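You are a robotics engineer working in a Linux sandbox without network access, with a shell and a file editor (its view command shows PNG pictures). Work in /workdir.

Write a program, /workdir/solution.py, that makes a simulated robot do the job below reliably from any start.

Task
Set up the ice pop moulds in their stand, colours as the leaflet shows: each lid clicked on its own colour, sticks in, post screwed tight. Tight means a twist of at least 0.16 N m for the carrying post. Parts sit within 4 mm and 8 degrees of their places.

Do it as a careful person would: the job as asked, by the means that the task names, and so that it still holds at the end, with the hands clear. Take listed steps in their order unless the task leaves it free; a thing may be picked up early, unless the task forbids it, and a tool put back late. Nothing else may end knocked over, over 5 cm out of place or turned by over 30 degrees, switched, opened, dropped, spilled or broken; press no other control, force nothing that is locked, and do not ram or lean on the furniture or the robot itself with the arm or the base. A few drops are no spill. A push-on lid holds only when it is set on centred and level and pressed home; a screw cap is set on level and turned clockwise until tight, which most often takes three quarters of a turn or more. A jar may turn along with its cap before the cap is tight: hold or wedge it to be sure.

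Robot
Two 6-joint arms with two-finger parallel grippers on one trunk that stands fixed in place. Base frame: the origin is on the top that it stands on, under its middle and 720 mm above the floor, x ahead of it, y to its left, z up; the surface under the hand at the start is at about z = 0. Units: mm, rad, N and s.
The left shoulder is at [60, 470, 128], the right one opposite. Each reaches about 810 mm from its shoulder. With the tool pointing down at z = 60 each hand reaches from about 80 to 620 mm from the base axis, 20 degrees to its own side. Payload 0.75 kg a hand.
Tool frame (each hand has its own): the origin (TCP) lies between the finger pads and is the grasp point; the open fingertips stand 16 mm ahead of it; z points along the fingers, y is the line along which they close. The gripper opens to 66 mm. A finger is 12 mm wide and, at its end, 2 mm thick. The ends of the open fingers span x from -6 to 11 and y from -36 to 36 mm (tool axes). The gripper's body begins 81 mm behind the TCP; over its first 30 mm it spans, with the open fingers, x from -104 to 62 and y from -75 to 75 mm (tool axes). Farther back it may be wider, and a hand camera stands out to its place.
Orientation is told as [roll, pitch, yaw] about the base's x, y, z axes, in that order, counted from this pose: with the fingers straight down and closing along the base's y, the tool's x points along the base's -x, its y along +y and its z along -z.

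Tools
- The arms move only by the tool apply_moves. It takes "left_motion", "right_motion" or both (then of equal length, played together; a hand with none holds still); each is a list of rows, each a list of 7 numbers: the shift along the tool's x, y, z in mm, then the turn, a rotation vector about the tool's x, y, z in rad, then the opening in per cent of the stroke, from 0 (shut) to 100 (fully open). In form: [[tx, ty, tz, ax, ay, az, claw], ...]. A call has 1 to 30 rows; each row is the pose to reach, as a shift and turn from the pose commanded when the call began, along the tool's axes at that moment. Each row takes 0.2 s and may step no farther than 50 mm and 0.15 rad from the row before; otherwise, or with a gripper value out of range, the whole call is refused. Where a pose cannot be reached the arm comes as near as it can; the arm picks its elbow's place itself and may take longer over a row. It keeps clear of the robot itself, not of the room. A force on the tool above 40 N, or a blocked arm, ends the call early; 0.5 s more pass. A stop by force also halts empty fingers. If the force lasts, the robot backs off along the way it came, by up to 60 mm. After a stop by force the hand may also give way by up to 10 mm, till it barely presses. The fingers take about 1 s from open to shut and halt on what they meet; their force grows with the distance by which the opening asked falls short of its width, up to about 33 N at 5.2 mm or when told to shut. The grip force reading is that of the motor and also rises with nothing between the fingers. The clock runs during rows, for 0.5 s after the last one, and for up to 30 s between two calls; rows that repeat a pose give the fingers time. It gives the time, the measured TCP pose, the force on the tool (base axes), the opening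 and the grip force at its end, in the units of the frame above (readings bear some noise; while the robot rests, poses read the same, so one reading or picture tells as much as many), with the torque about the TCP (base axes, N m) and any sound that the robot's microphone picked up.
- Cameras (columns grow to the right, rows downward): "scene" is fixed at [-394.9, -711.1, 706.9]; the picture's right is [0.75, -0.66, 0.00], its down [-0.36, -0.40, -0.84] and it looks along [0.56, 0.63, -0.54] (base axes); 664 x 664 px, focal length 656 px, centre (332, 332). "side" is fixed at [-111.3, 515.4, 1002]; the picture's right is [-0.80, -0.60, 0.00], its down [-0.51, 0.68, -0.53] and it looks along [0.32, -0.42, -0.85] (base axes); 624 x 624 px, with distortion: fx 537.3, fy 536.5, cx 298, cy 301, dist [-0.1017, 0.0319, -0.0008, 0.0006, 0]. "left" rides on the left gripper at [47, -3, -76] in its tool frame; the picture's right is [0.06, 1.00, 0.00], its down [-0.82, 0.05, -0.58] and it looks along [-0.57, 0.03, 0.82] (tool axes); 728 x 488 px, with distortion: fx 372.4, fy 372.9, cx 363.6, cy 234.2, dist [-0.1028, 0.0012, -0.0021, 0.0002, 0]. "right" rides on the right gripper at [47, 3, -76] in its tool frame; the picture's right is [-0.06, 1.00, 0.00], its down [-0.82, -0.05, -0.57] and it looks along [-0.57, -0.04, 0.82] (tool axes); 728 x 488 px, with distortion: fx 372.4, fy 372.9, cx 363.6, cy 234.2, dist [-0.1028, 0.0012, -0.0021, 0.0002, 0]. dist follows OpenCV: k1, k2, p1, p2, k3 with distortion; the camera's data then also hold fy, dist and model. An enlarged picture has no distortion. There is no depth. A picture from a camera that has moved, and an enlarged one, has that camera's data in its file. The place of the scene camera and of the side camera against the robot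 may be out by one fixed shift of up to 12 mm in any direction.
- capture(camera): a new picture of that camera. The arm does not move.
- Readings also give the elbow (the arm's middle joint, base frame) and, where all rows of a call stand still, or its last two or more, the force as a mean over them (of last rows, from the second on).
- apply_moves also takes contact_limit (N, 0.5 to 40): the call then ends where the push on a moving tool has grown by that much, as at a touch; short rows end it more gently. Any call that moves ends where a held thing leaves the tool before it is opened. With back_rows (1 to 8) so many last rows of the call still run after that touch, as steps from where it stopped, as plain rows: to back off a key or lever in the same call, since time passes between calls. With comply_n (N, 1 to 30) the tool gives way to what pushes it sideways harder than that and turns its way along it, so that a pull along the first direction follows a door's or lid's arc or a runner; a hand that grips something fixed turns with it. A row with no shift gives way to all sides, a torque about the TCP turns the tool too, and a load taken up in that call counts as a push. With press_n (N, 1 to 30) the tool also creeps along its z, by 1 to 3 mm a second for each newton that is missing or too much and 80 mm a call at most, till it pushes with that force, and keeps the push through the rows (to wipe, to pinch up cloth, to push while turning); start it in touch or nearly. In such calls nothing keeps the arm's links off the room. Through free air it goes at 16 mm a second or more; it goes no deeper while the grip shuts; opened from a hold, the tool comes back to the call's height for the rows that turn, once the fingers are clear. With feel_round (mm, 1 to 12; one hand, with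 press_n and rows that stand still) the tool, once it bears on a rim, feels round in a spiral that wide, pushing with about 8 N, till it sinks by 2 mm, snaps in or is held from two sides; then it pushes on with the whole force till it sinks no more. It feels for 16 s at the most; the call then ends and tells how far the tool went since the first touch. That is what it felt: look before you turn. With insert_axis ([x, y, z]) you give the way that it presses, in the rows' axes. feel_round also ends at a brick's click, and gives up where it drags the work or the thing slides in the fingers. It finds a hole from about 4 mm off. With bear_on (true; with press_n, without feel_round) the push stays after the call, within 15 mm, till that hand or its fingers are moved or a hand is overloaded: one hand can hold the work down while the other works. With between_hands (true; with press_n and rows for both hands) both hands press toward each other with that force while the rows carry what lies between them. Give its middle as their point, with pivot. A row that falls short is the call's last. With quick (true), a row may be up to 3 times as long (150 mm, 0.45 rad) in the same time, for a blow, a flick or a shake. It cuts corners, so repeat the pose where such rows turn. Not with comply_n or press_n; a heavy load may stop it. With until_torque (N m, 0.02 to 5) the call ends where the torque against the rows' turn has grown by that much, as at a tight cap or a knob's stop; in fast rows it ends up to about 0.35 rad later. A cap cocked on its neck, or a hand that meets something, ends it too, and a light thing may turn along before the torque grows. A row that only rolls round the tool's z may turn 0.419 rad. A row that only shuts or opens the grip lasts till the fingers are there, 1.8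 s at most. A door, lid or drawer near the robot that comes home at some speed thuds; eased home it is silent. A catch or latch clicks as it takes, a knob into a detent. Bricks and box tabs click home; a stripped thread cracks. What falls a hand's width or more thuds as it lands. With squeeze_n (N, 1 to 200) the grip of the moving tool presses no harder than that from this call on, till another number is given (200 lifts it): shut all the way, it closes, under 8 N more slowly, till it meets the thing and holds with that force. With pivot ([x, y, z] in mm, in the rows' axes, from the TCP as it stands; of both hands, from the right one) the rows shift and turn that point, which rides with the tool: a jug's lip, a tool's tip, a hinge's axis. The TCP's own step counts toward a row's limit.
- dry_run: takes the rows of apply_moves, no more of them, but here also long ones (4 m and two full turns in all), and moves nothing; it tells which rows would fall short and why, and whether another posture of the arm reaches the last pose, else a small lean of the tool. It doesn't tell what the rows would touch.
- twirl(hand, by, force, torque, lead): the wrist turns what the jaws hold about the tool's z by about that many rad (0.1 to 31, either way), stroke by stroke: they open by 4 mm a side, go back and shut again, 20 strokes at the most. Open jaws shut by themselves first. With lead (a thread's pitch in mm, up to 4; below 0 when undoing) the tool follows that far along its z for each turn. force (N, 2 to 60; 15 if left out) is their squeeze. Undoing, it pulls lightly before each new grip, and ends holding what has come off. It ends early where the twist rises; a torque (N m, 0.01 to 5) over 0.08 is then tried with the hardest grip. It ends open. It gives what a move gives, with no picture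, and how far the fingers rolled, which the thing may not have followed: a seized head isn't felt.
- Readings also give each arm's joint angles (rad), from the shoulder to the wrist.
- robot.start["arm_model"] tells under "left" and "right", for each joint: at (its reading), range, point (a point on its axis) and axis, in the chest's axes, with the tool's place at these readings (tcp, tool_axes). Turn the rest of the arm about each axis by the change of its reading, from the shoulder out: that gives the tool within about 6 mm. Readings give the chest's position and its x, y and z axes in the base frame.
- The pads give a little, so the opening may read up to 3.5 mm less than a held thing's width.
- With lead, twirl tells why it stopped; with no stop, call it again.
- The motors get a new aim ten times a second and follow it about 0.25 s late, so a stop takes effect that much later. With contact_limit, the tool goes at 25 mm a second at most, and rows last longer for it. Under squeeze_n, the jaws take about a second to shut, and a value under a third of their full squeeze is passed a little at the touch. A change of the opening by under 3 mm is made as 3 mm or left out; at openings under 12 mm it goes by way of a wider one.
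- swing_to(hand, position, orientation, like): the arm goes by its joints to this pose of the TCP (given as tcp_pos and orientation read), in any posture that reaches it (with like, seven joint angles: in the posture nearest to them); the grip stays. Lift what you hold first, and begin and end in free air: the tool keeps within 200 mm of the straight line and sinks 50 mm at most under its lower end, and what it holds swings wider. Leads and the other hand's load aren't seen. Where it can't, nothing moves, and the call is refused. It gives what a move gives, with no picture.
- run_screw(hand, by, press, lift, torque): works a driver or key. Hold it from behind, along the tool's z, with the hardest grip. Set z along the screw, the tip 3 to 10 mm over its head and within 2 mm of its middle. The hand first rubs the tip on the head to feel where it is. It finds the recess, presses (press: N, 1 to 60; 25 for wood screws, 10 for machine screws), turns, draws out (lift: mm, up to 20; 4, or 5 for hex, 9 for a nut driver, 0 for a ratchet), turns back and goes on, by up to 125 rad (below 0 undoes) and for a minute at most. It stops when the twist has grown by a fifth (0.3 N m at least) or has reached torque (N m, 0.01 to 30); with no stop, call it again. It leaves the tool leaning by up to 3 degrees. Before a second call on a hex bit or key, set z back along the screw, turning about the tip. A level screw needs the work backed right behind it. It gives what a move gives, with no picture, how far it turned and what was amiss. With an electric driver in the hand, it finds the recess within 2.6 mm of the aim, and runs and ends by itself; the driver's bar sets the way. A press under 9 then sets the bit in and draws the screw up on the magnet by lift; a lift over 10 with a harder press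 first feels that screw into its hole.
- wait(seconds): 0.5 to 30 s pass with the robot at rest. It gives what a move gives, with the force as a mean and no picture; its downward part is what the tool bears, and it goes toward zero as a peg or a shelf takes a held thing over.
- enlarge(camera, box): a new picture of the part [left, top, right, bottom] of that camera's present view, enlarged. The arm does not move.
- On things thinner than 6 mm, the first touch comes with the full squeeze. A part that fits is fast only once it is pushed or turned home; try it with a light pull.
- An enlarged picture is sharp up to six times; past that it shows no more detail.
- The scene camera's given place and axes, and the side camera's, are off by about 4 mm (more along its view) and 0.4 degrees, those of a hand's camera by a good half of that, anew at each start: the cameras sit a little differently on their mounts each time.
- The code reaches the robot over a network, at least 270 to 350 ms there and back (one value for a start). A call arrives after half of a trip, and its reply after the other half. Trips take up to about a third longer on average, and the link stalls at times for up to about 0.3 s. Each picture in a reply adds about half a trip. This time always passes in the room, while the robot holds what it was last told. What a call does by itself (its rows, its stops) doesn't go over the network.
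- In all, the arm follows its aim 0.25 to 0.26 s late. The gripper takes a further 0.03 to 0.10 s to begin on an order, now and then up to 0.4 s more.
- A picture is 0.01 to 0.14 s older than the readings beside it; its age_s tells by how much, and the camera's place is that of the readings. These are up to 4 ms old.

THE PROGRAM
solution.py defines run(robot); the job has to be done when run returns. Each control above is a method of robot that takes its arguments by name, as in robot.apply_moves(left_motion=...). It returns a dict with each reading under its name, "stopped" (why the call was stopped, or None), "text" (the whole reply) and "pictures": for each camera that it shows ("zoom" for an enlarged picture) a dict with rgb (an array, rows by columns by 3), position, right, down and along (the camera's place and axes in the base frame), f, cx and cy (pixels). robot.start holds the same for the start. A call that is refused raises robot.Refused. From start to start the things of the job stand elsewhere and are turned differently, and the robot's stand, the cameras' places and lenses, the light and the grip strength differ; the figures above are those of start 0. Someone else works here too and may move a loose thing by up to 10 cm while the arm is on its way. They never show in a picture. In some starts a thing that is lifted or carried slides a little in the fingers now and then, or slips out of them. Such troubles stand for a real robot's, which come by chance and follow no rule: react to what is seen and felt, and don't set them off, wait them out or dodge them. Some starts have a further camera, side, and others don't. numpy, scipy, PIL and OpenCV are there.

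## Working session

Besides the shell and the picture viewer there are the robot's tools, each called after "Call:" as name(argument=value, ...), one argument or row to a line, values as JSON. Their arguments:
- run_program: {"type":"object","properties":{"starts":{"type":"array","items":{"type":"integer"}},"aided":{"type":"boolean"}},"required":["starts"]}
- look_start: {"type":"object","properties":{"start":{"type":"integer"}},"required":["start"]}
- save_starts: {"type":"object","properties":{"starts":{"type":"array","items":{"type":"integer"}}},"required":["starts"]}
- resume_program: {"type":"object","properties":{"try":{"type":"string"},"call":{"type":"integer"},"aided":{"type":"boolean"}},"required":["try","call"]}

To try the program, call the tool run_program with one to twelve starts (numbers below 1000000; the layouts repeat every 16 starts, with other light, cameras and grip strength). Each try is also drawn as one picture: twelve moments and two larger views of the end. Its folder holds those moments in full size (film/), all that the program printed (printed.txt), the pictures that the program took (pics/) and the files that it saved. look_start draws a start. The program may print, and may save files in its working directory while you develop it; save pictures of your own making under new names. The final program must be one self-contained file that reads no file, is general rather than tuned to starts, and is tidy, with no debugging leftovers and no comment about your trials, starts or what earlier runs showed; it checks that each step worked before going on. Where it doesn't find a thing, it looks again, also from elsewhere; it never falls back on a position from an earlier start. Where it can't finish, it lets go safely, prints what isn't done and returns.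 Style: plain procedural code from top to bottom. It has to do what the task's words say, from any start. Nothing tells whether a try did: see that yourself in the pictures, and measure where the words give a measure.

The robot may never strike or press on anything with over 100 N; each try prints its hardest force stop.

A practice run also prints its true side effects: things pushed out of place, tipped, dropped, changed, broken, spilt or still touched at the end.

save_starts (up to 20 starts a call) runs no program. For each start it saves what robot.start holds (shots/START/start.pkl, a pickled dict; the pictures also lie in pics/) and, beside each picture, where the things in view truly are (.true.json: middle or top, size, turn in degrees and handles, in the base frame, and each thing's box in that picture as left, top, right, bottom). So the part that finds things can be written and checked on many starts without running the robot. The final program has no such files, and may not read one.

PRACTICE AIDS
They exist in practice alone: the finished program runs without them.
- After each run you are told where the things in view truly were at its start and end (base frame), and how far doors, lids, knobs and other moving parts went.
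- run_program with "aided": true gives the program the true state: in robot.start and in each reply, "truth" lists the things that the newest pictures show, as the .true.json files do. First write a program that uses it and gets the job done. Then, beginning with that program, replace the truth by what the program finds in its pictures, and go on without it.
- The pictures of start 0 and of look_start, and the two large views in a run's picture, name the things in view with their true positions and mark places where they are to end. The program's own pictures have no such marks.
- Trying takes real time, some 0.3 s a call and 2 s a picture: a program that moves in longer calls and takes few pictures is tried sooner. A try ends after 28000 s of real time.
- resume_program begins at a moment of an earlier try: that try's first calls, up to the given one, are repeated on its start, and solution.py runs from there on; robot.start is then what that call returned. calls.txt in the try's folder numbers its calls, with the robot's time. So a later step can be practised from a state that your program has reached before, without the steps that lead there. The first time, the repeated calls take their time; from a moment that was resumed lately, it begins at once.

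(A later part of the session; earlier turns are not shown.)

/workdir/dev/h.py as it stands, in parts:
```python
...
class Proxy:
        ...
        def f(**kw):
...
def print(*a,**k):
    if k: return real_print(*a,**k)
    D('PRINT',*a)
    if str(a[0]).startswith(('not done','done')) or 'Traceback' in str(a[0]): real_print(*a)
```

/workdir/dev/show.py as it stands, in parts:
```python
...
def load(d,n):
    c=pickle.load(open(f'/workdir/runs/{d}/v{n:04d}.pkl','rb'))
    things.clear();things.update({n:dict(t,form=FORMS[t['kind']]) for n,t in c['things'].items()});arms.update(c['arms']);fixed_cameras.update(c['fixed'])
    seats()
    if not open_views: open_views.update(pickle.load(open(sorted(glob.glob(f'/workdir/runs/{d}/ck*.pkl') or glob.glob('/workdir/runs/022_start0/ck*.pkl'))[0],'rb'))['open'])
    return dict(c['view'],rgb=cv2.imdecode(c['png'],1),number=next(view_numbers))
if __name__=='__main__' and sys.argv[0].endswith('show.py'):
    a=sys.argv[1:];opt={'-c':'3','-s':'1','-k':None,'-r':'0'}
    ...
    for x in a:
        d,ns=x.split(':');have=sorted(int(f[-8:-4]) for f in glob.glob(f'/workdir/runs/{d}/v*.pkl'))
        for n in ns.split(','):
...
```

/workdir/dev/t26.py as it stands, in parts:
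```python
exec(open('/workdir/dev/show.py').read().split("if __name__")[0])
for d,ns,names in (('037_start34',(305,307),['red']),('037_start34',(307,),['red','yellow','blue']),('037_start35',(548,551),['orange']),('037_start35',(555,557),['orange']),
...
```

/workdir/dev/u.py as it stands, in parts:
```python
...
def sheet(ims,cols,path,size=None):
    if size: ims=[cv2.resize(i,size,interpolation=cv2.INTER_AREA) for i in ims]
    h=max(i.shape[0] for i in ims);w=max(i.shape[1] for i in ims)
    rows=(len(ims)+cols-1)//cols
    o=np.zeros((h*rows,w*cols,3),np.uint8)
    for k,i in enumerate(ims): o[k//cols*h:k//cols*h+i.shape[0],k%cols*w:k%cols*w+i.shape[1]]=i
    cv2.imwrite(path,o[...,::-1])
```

View /workdir/v/a.png

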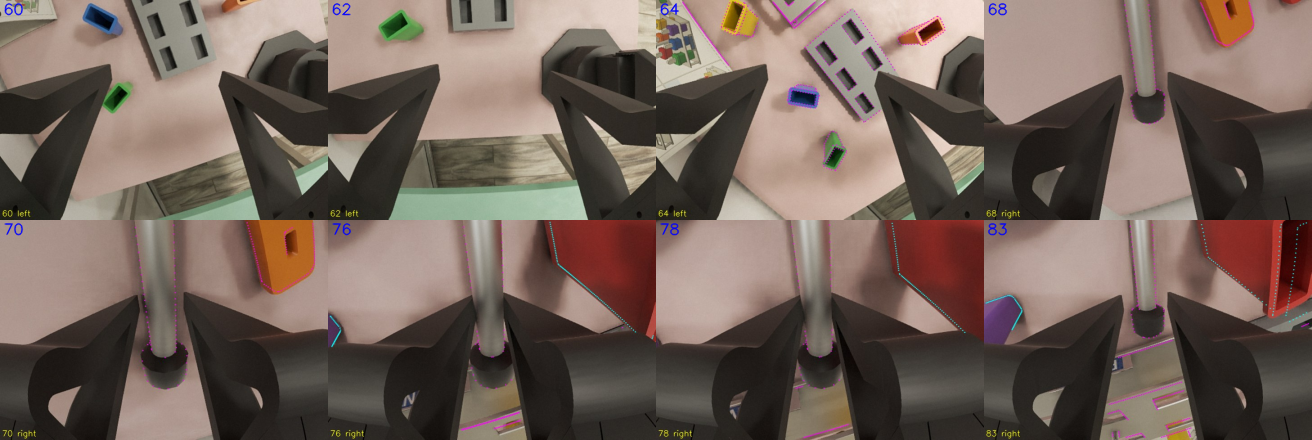

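```bash
cd /workdir; awk -F'[[ ]' '$2>=1075 && $2<=1135' runs/043_start52/dev.txt | grep -v -e 'stops so' -e CHECKP -e PRINT -e line_up -e 'pick$' -e enlarge| cut -c1-130 | head -50; echo; awk -F'[[ ]' '$2>=1311 && $2<=1322' runs/043_start49/dev.txt | grep -v -e 'stops so' -e CHECKP -e PRINT -e line_up -e 'pick$' | cut -c1-130 | tail -9
```

```text
[1081 3093]     fit capped q0.74 n78 seen0.41 [-0.3  1.6 -1.6] [ 0.  -0.2 -0.1]
[1081 3093]     fit stick q1.00 n50 seen0.47 [-0.2 -0.6  0.6] [ 0.4 -1.4 -0.3]
[1081 3093]     fit stick q0.41 n16 seen0.44 [ 1.3 -4.4  0. ] [  0.1   0.1 -19. ]
[1081 3093]     fit stick q0.38 n15 seen0.45 [ 1.5 -7.9  1.5] [11.2 -1.3 -9.4]
[1081 3093]     fit stick q0.63 n26 seen0.51 [-9.8  3.1 -1.2] [  0.3  -0.1 -36.2]
[1081 3093]     fit stick q0.56 n24 seen0.56 [-3.6  7.4 -6.7] [  6.6  -0.7 -30.6]
[1081 3093]     fit stick q0.00 n0 seen0.25 [0. 0. 0.] [ 0.  0. -0.]
[1081 3093]     fit stick q0.00 n0 seen0.25 [0. 0. 0.] [0. 0. 0.]
[1081 3093]     fit stick q0.33 n15 seen0.46 [-3.7  3.5 -0.7] [0.  0.1 3.2]
[1081 3093]     fit stick q0.37 n19 seen0.63 [ 1.6  3.7 -0.8] [-30.1  -5.8 -22.1]
[1081 3093]     fit stick q0.33 n15 seen0.59 [-2.  -6.8 -0.4] [-0.   0.  12.1]
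[1081 3093]     fit stick q0.43 n21 seen0.65 [  0.7 -10.6  -1.4] [15.9 19.  13.7]
[1081 3093]   recall stick 2 None
[1083 3099]     fit capped q0.79 n64 seen0.31 [ 0.   0.  -0.7] [-0.4 -1.1  0.1]
[1083 3099]     fit stick q0.95 n76 seen0.50 [ 1.1 -0.8  0.4] [ 0.6 -1.2 -0.1]
[1084 3102]   settle [ 0.5  0.9 -0.8] F [-4.3 13.  -7.6]
[1085 3103]   jaws left 0 -> 18.7 33.1
[1090 3120]     fit stick q0.72 n83 seen0.69 [-0.4  0.1  0.9] [0.2 1.7 0.4]
[1090 3120]   load True [  6.5  -0.2 100.1] axis [ -1.5   0.2 -57.3]
[1090 3120]     fit capped q0.71 n79 seen0.51 [ 3.3 -1.7  0.5] [ 0.3 -0.4  0.4]
[1093 3127]   settle [-0.7  1.3 -1.5] F [-5.1  9.7 -8. ]
[1094 3127]     fit stick q0.63 n115 seen0.70 [-0.1  0.2  0.2] [ 0.  -0.   0.1]
[1094 3127]   load True [  6.3  -0.1 100.3] axis [ -1.5   0.2 -57.3]
[1094 3127]     fit capped q0.92 n119 seen0.50 [-0.2 -0.2  0.1] [ 0.4 -0.9  0.3]
[1100 3138]   settle [-1.2  0.3 -0.8] F [-6.  10.5 -8.9]
[1101 3141]   lower 57.0 -> 58.0 True F [-4.4  8.6 -7.8]
[1103 3146]   lower 0 -> 9.1 False F [-4.7 10.6 -5.4]
[1105 3153] FAILED in put the stick 1 did not go in
[1105 3153] plan stick 1 (310.9,21.9,127.3|-89.6 t0.1) 1.1 left x-1 orange lid (312.3,22.4,41.7|-89.7 t1.0)
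[1107 3154]     fit stick q0.72 n81 seen0.67 [-0.2 -0.2  0.2] [0.  0.2 0.1]
[1107 3154]   load True [  6.4  -0.3 100.5] axis [ -1.6   0.2 -57.3]
[1107 3154]     fit capped q0.71 n79 seen0.51 [ 0.7 -0.3  1.1] [-0.1 -0.5  0.6]
[1111 3163]   settle [-0.6  0.2 -2.5] F [ 13.6 -22.4  11.6]
[1112 3163]     fit stick q0.60 n108 seen0.69 [-0.3  0.  -0.2] [-0.1  0.1  0.3]
[1112 3163]   load True [  6.3  -0.  100.3] axis [ -1.7   0.1 -57.3]
[1112 3163]     fit capped q0.95 n122 seen0.49 [-0.4  0.  -0.1] [ 0.3 -1.4  0.4]
[1112 3163]   settle [-0.2  0.   0.8] F [ 13.6 -22.4  11.6]
[1114 3168]   lower 57.0 -> 47.0 True F [ 12.3 -21.9   9.5]
[1115 3172]   lower 0 -> 6.8 False F [0.8 0.2 1.5]
[1117 3178] FAILED in put the stick 1 did not go in
[1117 3178] plan stick 1 (309.7,22.6,130.8|-89.5 t0.1) 1.9 left x-2 orange lid (313.2,22.0,42.1|-89.5 t1.5)
[1119 3180]     fit stick q0.77 n83 seen0.64 [ 0.  -0.1  0.6] [0.1 0.1 0.5]
[1119 3180]   load True [  6.5  -0.2 100.9] axis [ -1.8   0.1 -57.3]
[1119 3180]     fit capped q0.69 n77 seen0.51 [0.7 1.6 0.5] [-0.  -0.3  0.6]
[1122 3188]   settle [0.  1.2 2.2] F [-0.1  0.4 -0.7]
[1123 3188]     fit stick q0.65 n110 seen0.65 [ 0.   0.  -0.5] [-0.2 -0.2  0.2]
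[1123 3188]   load True [  6.3   0.1 100.4] axis [ -1.7  -0.1 -57.3]
[1123 3188]     fit capped q0.94 n120 seen0.49 [-0.8  0.9  0.4] [ 0.2 -1.7  0.4]
[1130 3201]   settle [-0.7 -0.1 -2.9] F [ 12.2 -21.1   8.6]
[1131 3203]   lower 57.0 -> 55.2 True F [  8.6 -14.9   4.5]

[1315 3849]     fit stick q0.36 n27 seen0.82 [ -4.9  -6.6 -13.1] [ 10.9  14.5 -12. ]
[1315 3849]   recall stick 5 None
[1318 3860]     fit stick q0.76 n106 seen0.89 [ 0.5  0.6 -0.8] [ 0.6 -0.3 -0.1]
[1318 3860]   settle [0.2 0.  0.6] F [-0.3 -2.5  1.8]
[1319 3864]   jaws right 0 -> 18.7 32.5
[1321 3869]   !! apply_moves stopped in row 5 (right hand): the held thing left the tool; the commanded pose is now the measured o
[1322 3870] LOST stick 6 True
[1322 3870] FAILED in send the stick 6 slipped out of the fingers
[1322 3870] find_again
```

```bash
cd /workdir; awk -F'[[ ]' '$2>=915 && $2<=975' runs/043_start49/dev.txt | grep -v -e 'stops so' -e CHECKP -e PRINT -e line_up -e 'pick$' -e enlarge| cut -c1-130 | head -42; python dev/show.py 043_start49:925-975 -c 4 -s 0.5
```

```text
[917 2647]     fit capped q0.90 n116 seen0.34 [-0.4 -2.5 -1.4] [ 0.9  1.  -1.2]
[917 2647]     fit stick q0.98 n86 seen0.44 [ 0.   0.9 -0.3] [ 0.  -0.7 -1.2]
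[919 2652]   settle [ 0.8 -0.1  0.5] F [ 1.1 -1.  -0.9]
[920 2654]   jaws left 0 -> 6.8 33.3
[925 2666]     fit stick q0.95 n129 seen0.69 [-0.5 -0.5  0.9] [ 0.  -2.5  1. ]
[925 2666]   load True [25.7 -0.1 98.8] axis [-13.4  -0.2 -55.7]
[925 2666]     fit capped q0.59 n41 seen0.27 [1.3 1.  0.9] [-0.   0.2 -0.4]
[929 2675]   settle [ 0.8 -0.3 -1.7] F [  9.4 -11.1  10.2]
[930 2675]     fit stick q0.80 n141 seen0.67 [ 0.1  0.1 -0.6] [ 0.1 -0.3  0.2]
[930 2675]   load True [25.4 -0.1 98.3] axis [-13.2  -0.2 -55.8]
[930 2675]     fit capped q0.70 n100 seen0.34 [ 2.9 -0.1  0.6] [ 1.7 -0.2 -0.1]
[933 2681]   settle [1.2 0.2 0.4] F [ 5.6 -6.3  4.4]
[935 2684]   lower 57.0 -> 65.6 False F [-5.2  4.9 -5.1]
[936 2686] FAILED in put the stick 4 did not go in
[936 2686] plan stick 4 (320.8,110.5,126.3|89.9 t0.7) 0.6 left y-13 red lid (321.2,110.1,42.6|-90.2 t1.7)
[939 2696]     fit stick q0.92 n120 seen0.68 [ 1.  -0.2  2.2] [-0.4 -0.5  0.2]
[939 2696]   load True [ 25.6   0.5 100.7] axis [-12.7  -0.6 -55.9]
[939 2696]     fit capped q0.58 n46 seen0.30 [-4.2 -5.7  0.7] [ 0.  -0.6  0.4]
[942 2702]   settle [-0.2 -0.7  3. ] F [ 0.1 -2.5  4.1]
[943 2702]     fit stick q0.83 n149 seen0.69 [-0.   0.1 -0.2] [-0.1  0.5 -0.4]
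[943 2702]   load True [ 26.4   0.6 100.3] axis [-13.2  -0.6 -55.7]
[943 2702]     fit capped q0.65 n95 seen0.35 [ 3.1 -1.5  1.6] [0.4 0.  0.4]
[945 2708]   settle [-0.5 -0.4  1.5] F [-9.3 13.5 -7.2]
[947 2711]   lower 57.0 -> 69.3 False F [-5.2  6.9 -3.7]
[948 2714] FAILED in put the stick 4 did not go in
[948 2714] plan stick 4 (320.8,101.1,126.2|-89.5 t0.5) 0.8 left y-13 red lid (319.9,101.9,43.3|90.3 t0.4)
[951 2723]     fit stick q0.91 n121 seen0.69 [-0.4 -0.3 -0.2] [-0.2  0.1  0.4]
[951 2723]   load True [ 26.1   0.8 100. ] axis [-13.3  -0.9 -55.7]
[951 2723]     fit capped q0.59 n41 seen0.27 [-2.9  6.4  0.8] [-0.1  0.1 -0.4]
[956 2733]   settle [-1.2 -1.4  1.9] F [-5.   1.1  2.2]
[957 2733]     fit stick q0.87 n154 seen0.68 [ 0.2  0.  -0.6] [ 2.  -0.8 -0.2]
[957 2733]   load True [25.  -2.5 99.7] axis [-12.5   1.1 -55.9]
[957 2733]     fit capped q0.63 n84 seen0.33 [ 3.7  0.1 -0.3] [1.3 1.9 0. ]
[964 2746]   settle [-0.6  1.5 -0.7] F [-7.1  8.3 -4.4]
[966 2749]   lower 57.0 -> 66.3 False F [-5.   4.1 -0.2]
[967 2752] FAILED in put the stick 4 did not go in
[967 2752] plan stick 4 (323.7,110.9,121.5|89.9 t1.0) 1.5 left y-13 red lid (319.0,109.2,41.6|89.8 t2.3)
[969 2753]     fit stick q0.88 n125 seen0.71 [ 0.3 -0.1 -1. ] [-1.5  1.8  0.4]
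[969 2753]   load True [28.3 -0.1 98. ] axis [-14.3  -0.4 -55.5]
[969 2753]     fit capped q0.49 n40 seen0.31 [3.2 1.2 3.8] [-0.5  1.  -0.1]
[969 2753]     fit capped q0.56 n45 seen0.31 [3.2 1.2 4. ] [-0.5  1.  -0.2]
[969 2753] find_holder_again
```

View /workdir/v/a.png

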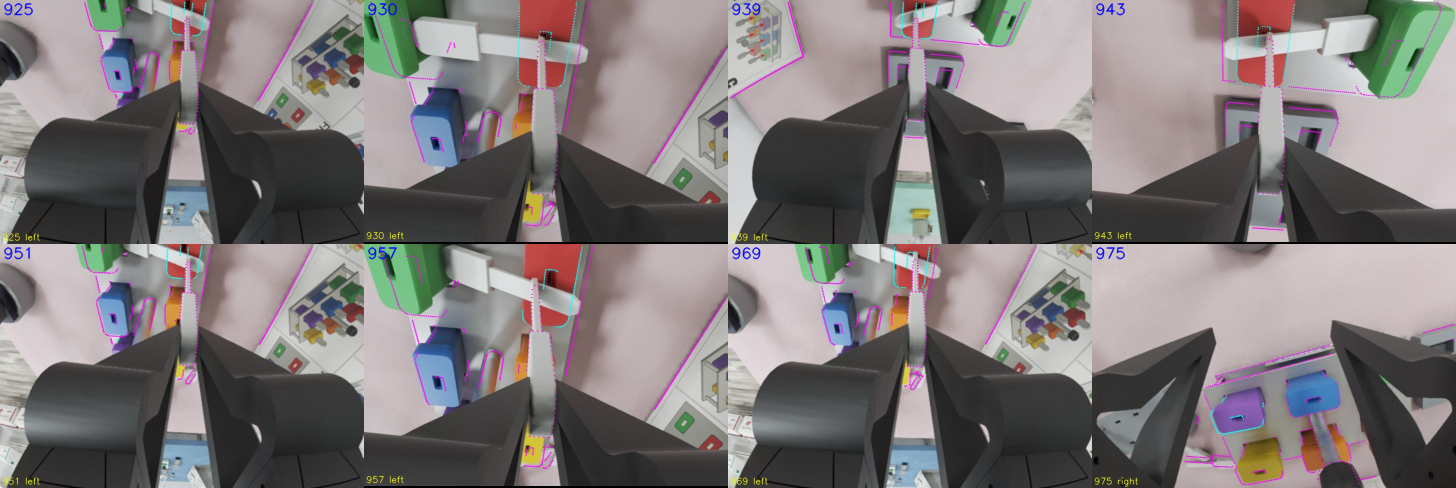

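```bash
cd /workdir; awk -F'[[ ]' '$2>=570 && $2<=800' runs/043_start49/dev.txt | grep -e plan -e DROP -e dropped -e lower -e snap -e let_go| cut -c1-130 | head -40; python dev/show.py 043_start49:596-602,626-628,765-790 -c 4 -s 0.5 -r 1
```

```text
[578 1500] plan orange lid (148.4,-39.5,-0.4|26.1 t0.1) 2.6 left x-5 orange mould (318.2,18.2,90.9|-90.2 t0.5)
[600 1568]   lower 1 -> 2.9 True F [-8.4 12.9 -5.7]
[602 1573] let_go
[610 1589]   !! apply_moves None {'heard': 'snap'}
[612 1593] plan stick 1 (227.7,-251.2,7.0|-81.9 t0.0) 1.9 right y0 purple lid (238.0,-63.7,38.7|88.9 t0.2)
[623 1626] DROP stick 1 row 9
[624 1630]   dropped at [242.6, -199.2, 235.4]
[632 1648] plan stick 2 (271.8,-245.3,7.0|-81.9 t0.0) 1.9 right y0 purple lid (238.0,-63.7,38.7|88.9 t0.2)
[640 1679] DROP stick 2 row 5
[641 1681]   dropped at [276.1, -220.8, 230.0]
[696 1867] plan stick 3 (235.0,-295.9,8.0|-81.9 t0.0) 1.9 right y0 purple lid (238.0,-63.7,38.7|88.9 t0.2)
[711 1925]   lower 57.0 -> 57.7 True F [-1.4 -3.  -4.3]
[712 1928]   lower 0 -> -0.3 True F [2.6 7.3 1.2]
[712 1928] let_go
[768 2114] plan stick 3 (237.7,-63.6,42.2|87.7 t0.5) 0.5 left y-16 red lid (318.0,105.9,42.3|90.1 t1.3)
[782 2175] DROP stick 3 row 1
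[783 2177]   dropped at [312.3, 105.5, 252.5]
```

View /workdir/v/a.png

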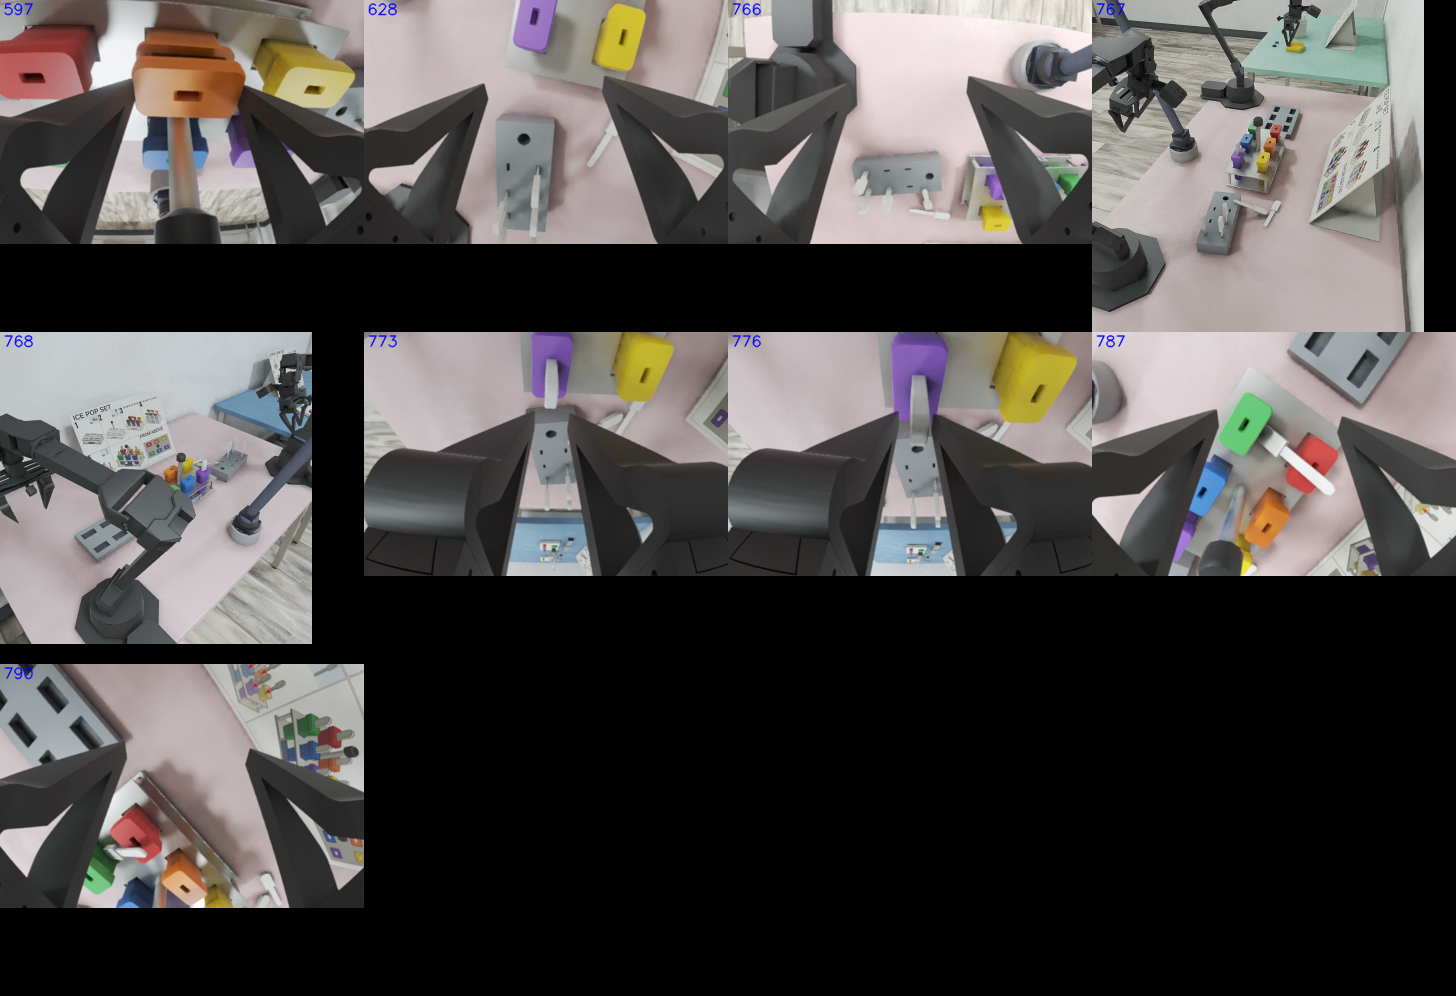

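```bash
cd /workdir; cat > /tmp/a.py <<'E'
exec(open('/workdir/dev/show.py').read().split("if __name__")[0])
ims=[]
for d,n0 in (('043_start47',569),('043_start47',738),('043_start49',643),('043_start49',785),('043_start50',578),('043_start52',630),('043_start52',691),('043_start49',1142)):
    have=[h for h in sorted(int(f[-8:-4]) for f in glob.glob(f'/workdir/runs/{d}/v*.pkl')) if h>n0][:4];print(d,have)
    for n in have:
        v=load(d,n);im=cv2.resize(v['rgb'],(364,244),interpolation=cv2.INTER_AREA);cv2.putText(im,f'{d[-2:]}:{n}',(3,14),0,0.5,(0,0,255),1,cv2.LINE_AA);ims.append(im)
sheet(ims,4,'/workdir/v/a.png')
E
python /tmp/a.py
```

```text
043_start47 [574, 576, 578, 581]
043_start47 [740, 743, 746, 749]
043_start49 [646, 649, 652, 655]
043_start49 [787, 790, 793, 796]
043_start50 [580, 583, 585, 588]
043_start52 [637, 640, 642, 645]
043_start52 [697, 700, 702, 705]
043_start49 [1144, 1147, 1150, 1153]
```

View /workdir/v/a.png

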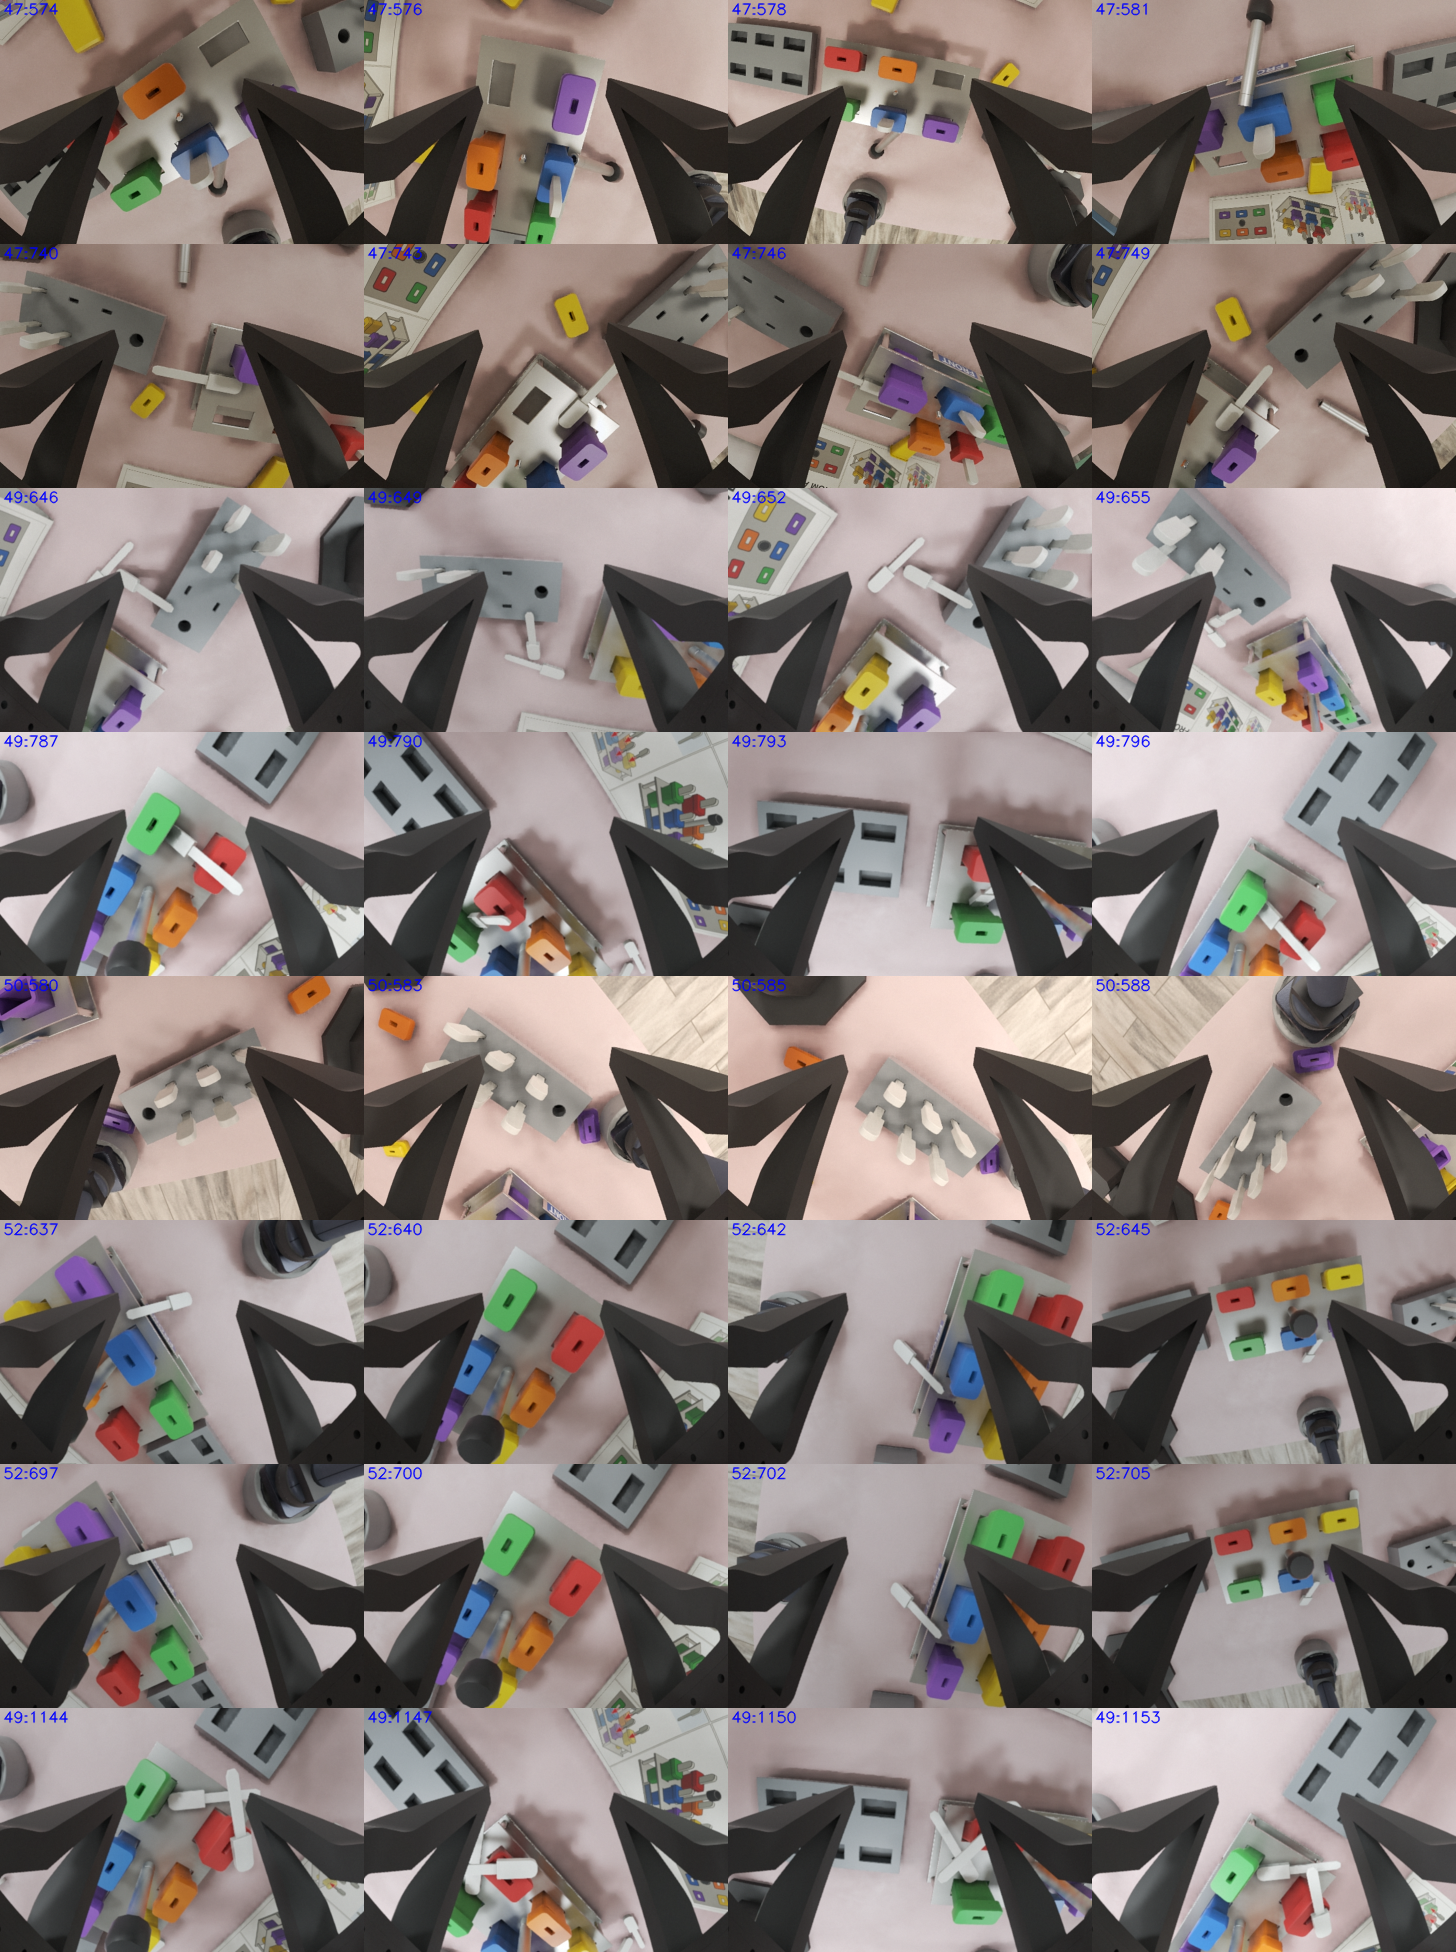

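```bash
cd /workdir && wc -l src/*.py && cat dev/mk.sh && cat dev/h.py && cat dev/drop.py
```

```text
  101 src/a_geom.py
  188 src/b_arm.py
   87 src/c_shape.py
  105 src/d_models.py
  363 src/e_see.py
  260 src/f_find.py
  141 src/g_travel.py
  175 src/h_survey.py
  186 src/i_plan.py
  172 src/j_watch.py
  216 src/k_act.py
  195 src/l_job.py
 2189 total
#!/bin/bash
# usage: mk.sh [extra files] -> solution.py
cd /workdir; cat $(ls src/*.py) "$@" > solution.py; python -m py_compile solution.py && wc -l solution.py


# ======== development harness
import pickle,time,os,json
np.set_printoptions(precision=2,suppress=True,linewidth=200)
def T3(T): return f"({T[0,3]:.1f},{T[1,3]:.1f},{T[2,3]:.1f}|{np.degrees(heading(T)):.1f} t{np.degrees(angle(T[:3,2],UP)):.1f})"
def gd(G): return f"{'xy'[int(abs(G[1,1])>.5)]}{np.degrees(np.arctan2(G[2,0],-G[2,2])):.0f}"
LOGF=open('dev.txt','w');STATE=dict(n=0,clock=0,t0=time.time(),extra={})
def D(*a): print(f"[{STATE['n']} {STATE['clock']:.0f}]",*a,file=LOGF,flush=True)
class Proxy:
    def __init__(s,r): s.r=r;s.start=r.start;s.Refused=r.Refused
    def __getattr__(s,k):
        def f(**kw):
            STATE['n']+=1
            try: o=getattr(s.r,k)(**kw)
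            except s.Refused as e: D('REFUSED',k,str(e)[:200]);raise
            STATE['clock']=o.get('clock',STATE['clock']);STATE['last']=o
            known=('stopped','text','pictures','clock','truth','taken','stops so far')
            odd={a:b for a,b in o.items() if a not in known and not a.startswith(('left_','right_','chest','camera','left joints','right joints'))}
            if o.get('stopped') or odd: D('  !!',k,o.get('stopped'),odd)
            if k in('twirl',) or 'feel_round' in kw: D('  text',[l for l in o['text'].split('\n') if not l.startswith(('left_','right_','chest','clock'))])
            return o
        return f
def draw(view,form,T,im,col,screens=(),most=300,r=12):
    e=outline(view,form,T,screens,most)
    if len(e['X']):
        for u in pixels(view,apply(T,e['X'])): cv2.circle(im,(int(u[0]*16),int(u[1]*16)),r,col,-1,cv2.LINE_AA,4)
def snap(view,tag):
    im=np.ascontiguousarray(view['rgb']).astype(np.uint8).copy()
    for n,t in things.items():
        if n!='robot': draw(view,t['form'],t['T'],im,(255,0,255) if t['colour'] not in('purple','red') else (0,255,255),screens_for(view,[n]),90 if t['kind'] in('lid','mould','stick','post') else 200)
    cv2.putText(im,f"{STATE['n']} {tag}",(4,im.shape[0]-8),0,0.6,(255,255,0),1,cv2.LINE_AA)
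    cv2.imwrite(f"s{STATE['n']:04d}.jpg",im[...,::-1],[1,88])
def state():
    return dict(things={n:{k:v for k,v in t.items() if k!='form'} for n,t in things.items()},lost={n:{k:v for k,v in t.items() if k!='form'} for n,t in lost.items()},arms=arms,fixed=fixed_cameras,n=STATE['n'],extra=STATE['extra'],done=done,tries=tries,setbacks=dict(setbacks))
def checkpoint(tag):
    pickle.dump(dict(state(),open=open_views),open(f"ck{STATE['n']:04d}.pkl",'wb'));D('CHECKPOINT',tag,f"real {time.time()-STATE['t0']:.0f}s")
def restore(path,robot,base=None):
    global view_numbers
    c=pickle.load(open(path,'rb'))
    if 'open' not in c: c['open']=pickle.load(open(base,'rb'))['open']
    lost.update({n:dict(t,form=FORMS[t['kind']]) for n,t in c.get('lost',{}).items()});things.update({n:dict(t,form=FORMS[t['kind']]) for n,t in c['things'].items()});arms.update(c['arms']);fixed_cameras.update(c['fixed']);open_views.update(c['open']);[a.setdefault('span',0) for a in arms.values()];STATE.update(n=c['n'],extra=c['extra']);view_numbers=itertools.count(10000);done.update(c.get('done',()));tries.update(c.get('tries',{}));setbacks.update(c.get('setbacks',{}))
def wrapf(name,show=None,before=None):
    f=globals().get(name)
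    if f is None: return
    def g(*a,**k):
        if before: before(*a,**k)
        try: o=f(*a,**k)
        except Failed as e:
            if not hasattr(e,'told'): e.told=1;D('FAILED in',name,e)
            raise
        except Exception as e:
            if not hasattr(e,'told'):
                import traceback;e.told=1;D('CRASH',repr(e),''.join(traceback.format_tb(e.__traceback__)[-3:]))
            raise
        if show: show(o,*a,**k)
        return o
    globals()[name]=g
VIEW=[None]
def flush_view():
    if VIEW[0] is not None:
        v,n=VIEW[0];m=STATE['n'];STATE['n']=n
        held={a['holds']:things[a['holds']]['T'] for a in arms.values() if a['holds']}
        snap(v,v['camera']);STATE['n']=m;VIEW[0]=None
def on_look(o,robot,cam):
    VIEW[0]=(o,STATE['n'])
    pickle.dump(dict(state(),view={k:v for k,v in o.items() if k not in('rgb','clear')},png=cv2.imencode('.webp',o['rgb'],[64,101])[1]),open(f"v{STATE['n']:04d}.pkl",'wb'))
wrapf('look',on_look,lambda *a:flush_view())
wrapf('look_closely',lambda o,r,c,P:on_look(o,r,c),lambda *a:flush_view())
wrapf('send',None,lambda *a,**k:flush_view())
def on_fit(o,views,form,*a,**k):
    if STATE.get('fits'): D('    fit',next((n for n,f in FORMS.items() if f is form),'?'),f"q{o['quality']:.2f} n{o['count']} seen{o['seen']:.2f}",o['x'][:3].round(1),np.degrees(o['x'][3:]).round(1))
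wrapf('fit',on_fit)
wrapf('settle',lambda o,robot,h,*a,**k:D('  settle',o.round(1),'F',arms[h]['force']))
wrapf('next_leg',lambda o,t:o and D('plan',o[1][0],T3(things[o[1][0]]['T']),f'{o[0][0]:.1f}',o[0][1],gd(o[0][2]),o[0][4][0],T3(seat_pose(o[0][4]))))
wrapf('set_jaws',lambda o,robot,h,w,*a,**k:D('  jaws',h,round(w,1),'->',arms[h]['width'],o[h+'_finger_force']))
wrapf('sight_load',lambda o,v,r:D('  load',o,untwist(arms[v['camera']]['grip'])[:3].round(1),'axis',np.degrees(arms[v['camera']]['grip'][:3,2]).round(1)))
for n_ in('pick','line_up','let_go','find_again','find_holder_again'): wrapf(n_,None,lambda *a,n_=n_,**k:D(n_))
wrapf('survey',lambda _,r,o:(D('survey',{h:np.degrees(arms[h]['offset']).round(1) for h in HANDS},{n:T3(t['T']) for n,t in things.items()}),STATE.update(fits=1),STATE['extra'].update(order=o),checkpoint('survey')))
wrapf('lose',None,lambda n,f:D('LOST',n,f))
wrapf('recall_part',lambda o,v,n:D('  recall',n,T3(things[n]['T']) if n in things else None))
wrapf('lower',lambda o,r,h,p,z,s:D('  lower',z,'->',round(height_over(h,p),1),o,'F',arms[h]['force']))
wrapf('press',lambda o,r,h,f:D('  press',f,T3(tool(h)),'F',o[h+'_ft_force']),lambda r,h,f:D('  before',T3(tool(h))))
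wrapf('put');wrapf('travel');wrapf('carry');wrapf('park');wrapf('put_down',None,lambda *a:D('PUT DOWN'))
wrapf('next_leg',None,lambda t:t and (flush_view(),checkpoint('')))
wrapf('roll',lambda o,r,h,by,*a,**k:D('  roll',round(by,2),'q6 %.2f'%arms[h]['read'][5],'M',o[1]))
wrapf('sight_post',lambda o,r,h:D('  post height %.1f'%o,T3(things['stand']['T'])))
wrapf('screw_post',lambda o,r:(flush_view(),STATE['extra'].update(tight=1)))

RESUME=None
real_run,real_survey,real_screw=run,survey,screw_post
def run(robot):
    global survey,screw_post,work_off
    robot=Proxy(robot)
    if RESUME:
        def survey(robot,order):
            restore(RESUME,robot);STATE['fits']=1;order+=STATE['extra']['order']
        def screw_post(robot):
            if not STATE['extra'].get('tight') and not guests('red mould'): real_screw(robot)
        real_work=work_off
        def work_off(robot,f,order):
            held=[things[a['holds']]['kind'] for a in arms.values() if a['holds']]+[p['kind'] for p in lost.values()]
            if held and not f.__name__.startswith(held[0]) and not STATE.get('begun'): return
            STATE['begun']=1;real_work(robot,f,order)
    try: real_run(robot)
    except Exception:
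        import traceback;D('CRASH',traceback.format_exc());print(traceback.format_exc()[-600:])
    finally: flush_view();D('END',f"real {time.time()-STATE['t0']:.0f}s",{n:T3(t['T']) for n,t in things.items()})

real_print=print
def print(*a,**k):
    if k: return real_print(*a,**k)
    D('PRINT',*a)
    if str(a[0]).startswith(('not done','done')) or 'Traceback' in str(a[0]): real_print(*a)

DROP=dict(p=dict(post=.4,mould=.3,lid=.3,stick=.3),armed=False,rng=None,count=collections.Counter())
def arm_drop(robot,hand,*a):
    if DROP['rng'] is None: DROP['rng']=np.random.default_rng(int(abs(robot.start['pictures']['scene']['position'][0])*1000))
    n=arms[hand]['holds']
    DROP['armed']=DROP['count'][n]<1 and DROP['rng'].random()<DROP['p'][things[n]['kind']]
wrapf('line_up',None,arm_drop)
real_getattr=Proxy.__getattr__
def dropping(s,k):
    f=real_getattr(s,k)
    if k!='apply_moves': return f
    def g(**kw):
        key=next(x for x in kw if x.endswith('_motion'));rows=kw[key];hand=key[:-7]
        if not (DROP['armed'] and arms[hand]['holds'] and len(rows)>5): return f(**kw)
        if len(rows)==18 and DROP['rng'].random()<.4: return f(**kw)
        DROP['armed']=False;DROP['count'][arms[hand]['holds']]+=1
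        i=int(DROP['rng'].integers(0,len(rows)-3));w=min(100,100*(arms[hand]['span']+12)/66)
        rows=[r[:6]+[0 if j<i else w] for j,r in enumerate(rows[:i+2])]
        D('DROP',arms[hand]['holds'],'row',i)
        o=f(**{key:rows});D('  dropped at',o[hand+'_tcp_pos'])
        o=dict(f(**{key:[[0]*6+[0]]*2}));o['stopped']='dropped'
        return o
    return g
Proxy.__getattr__=dropping
```

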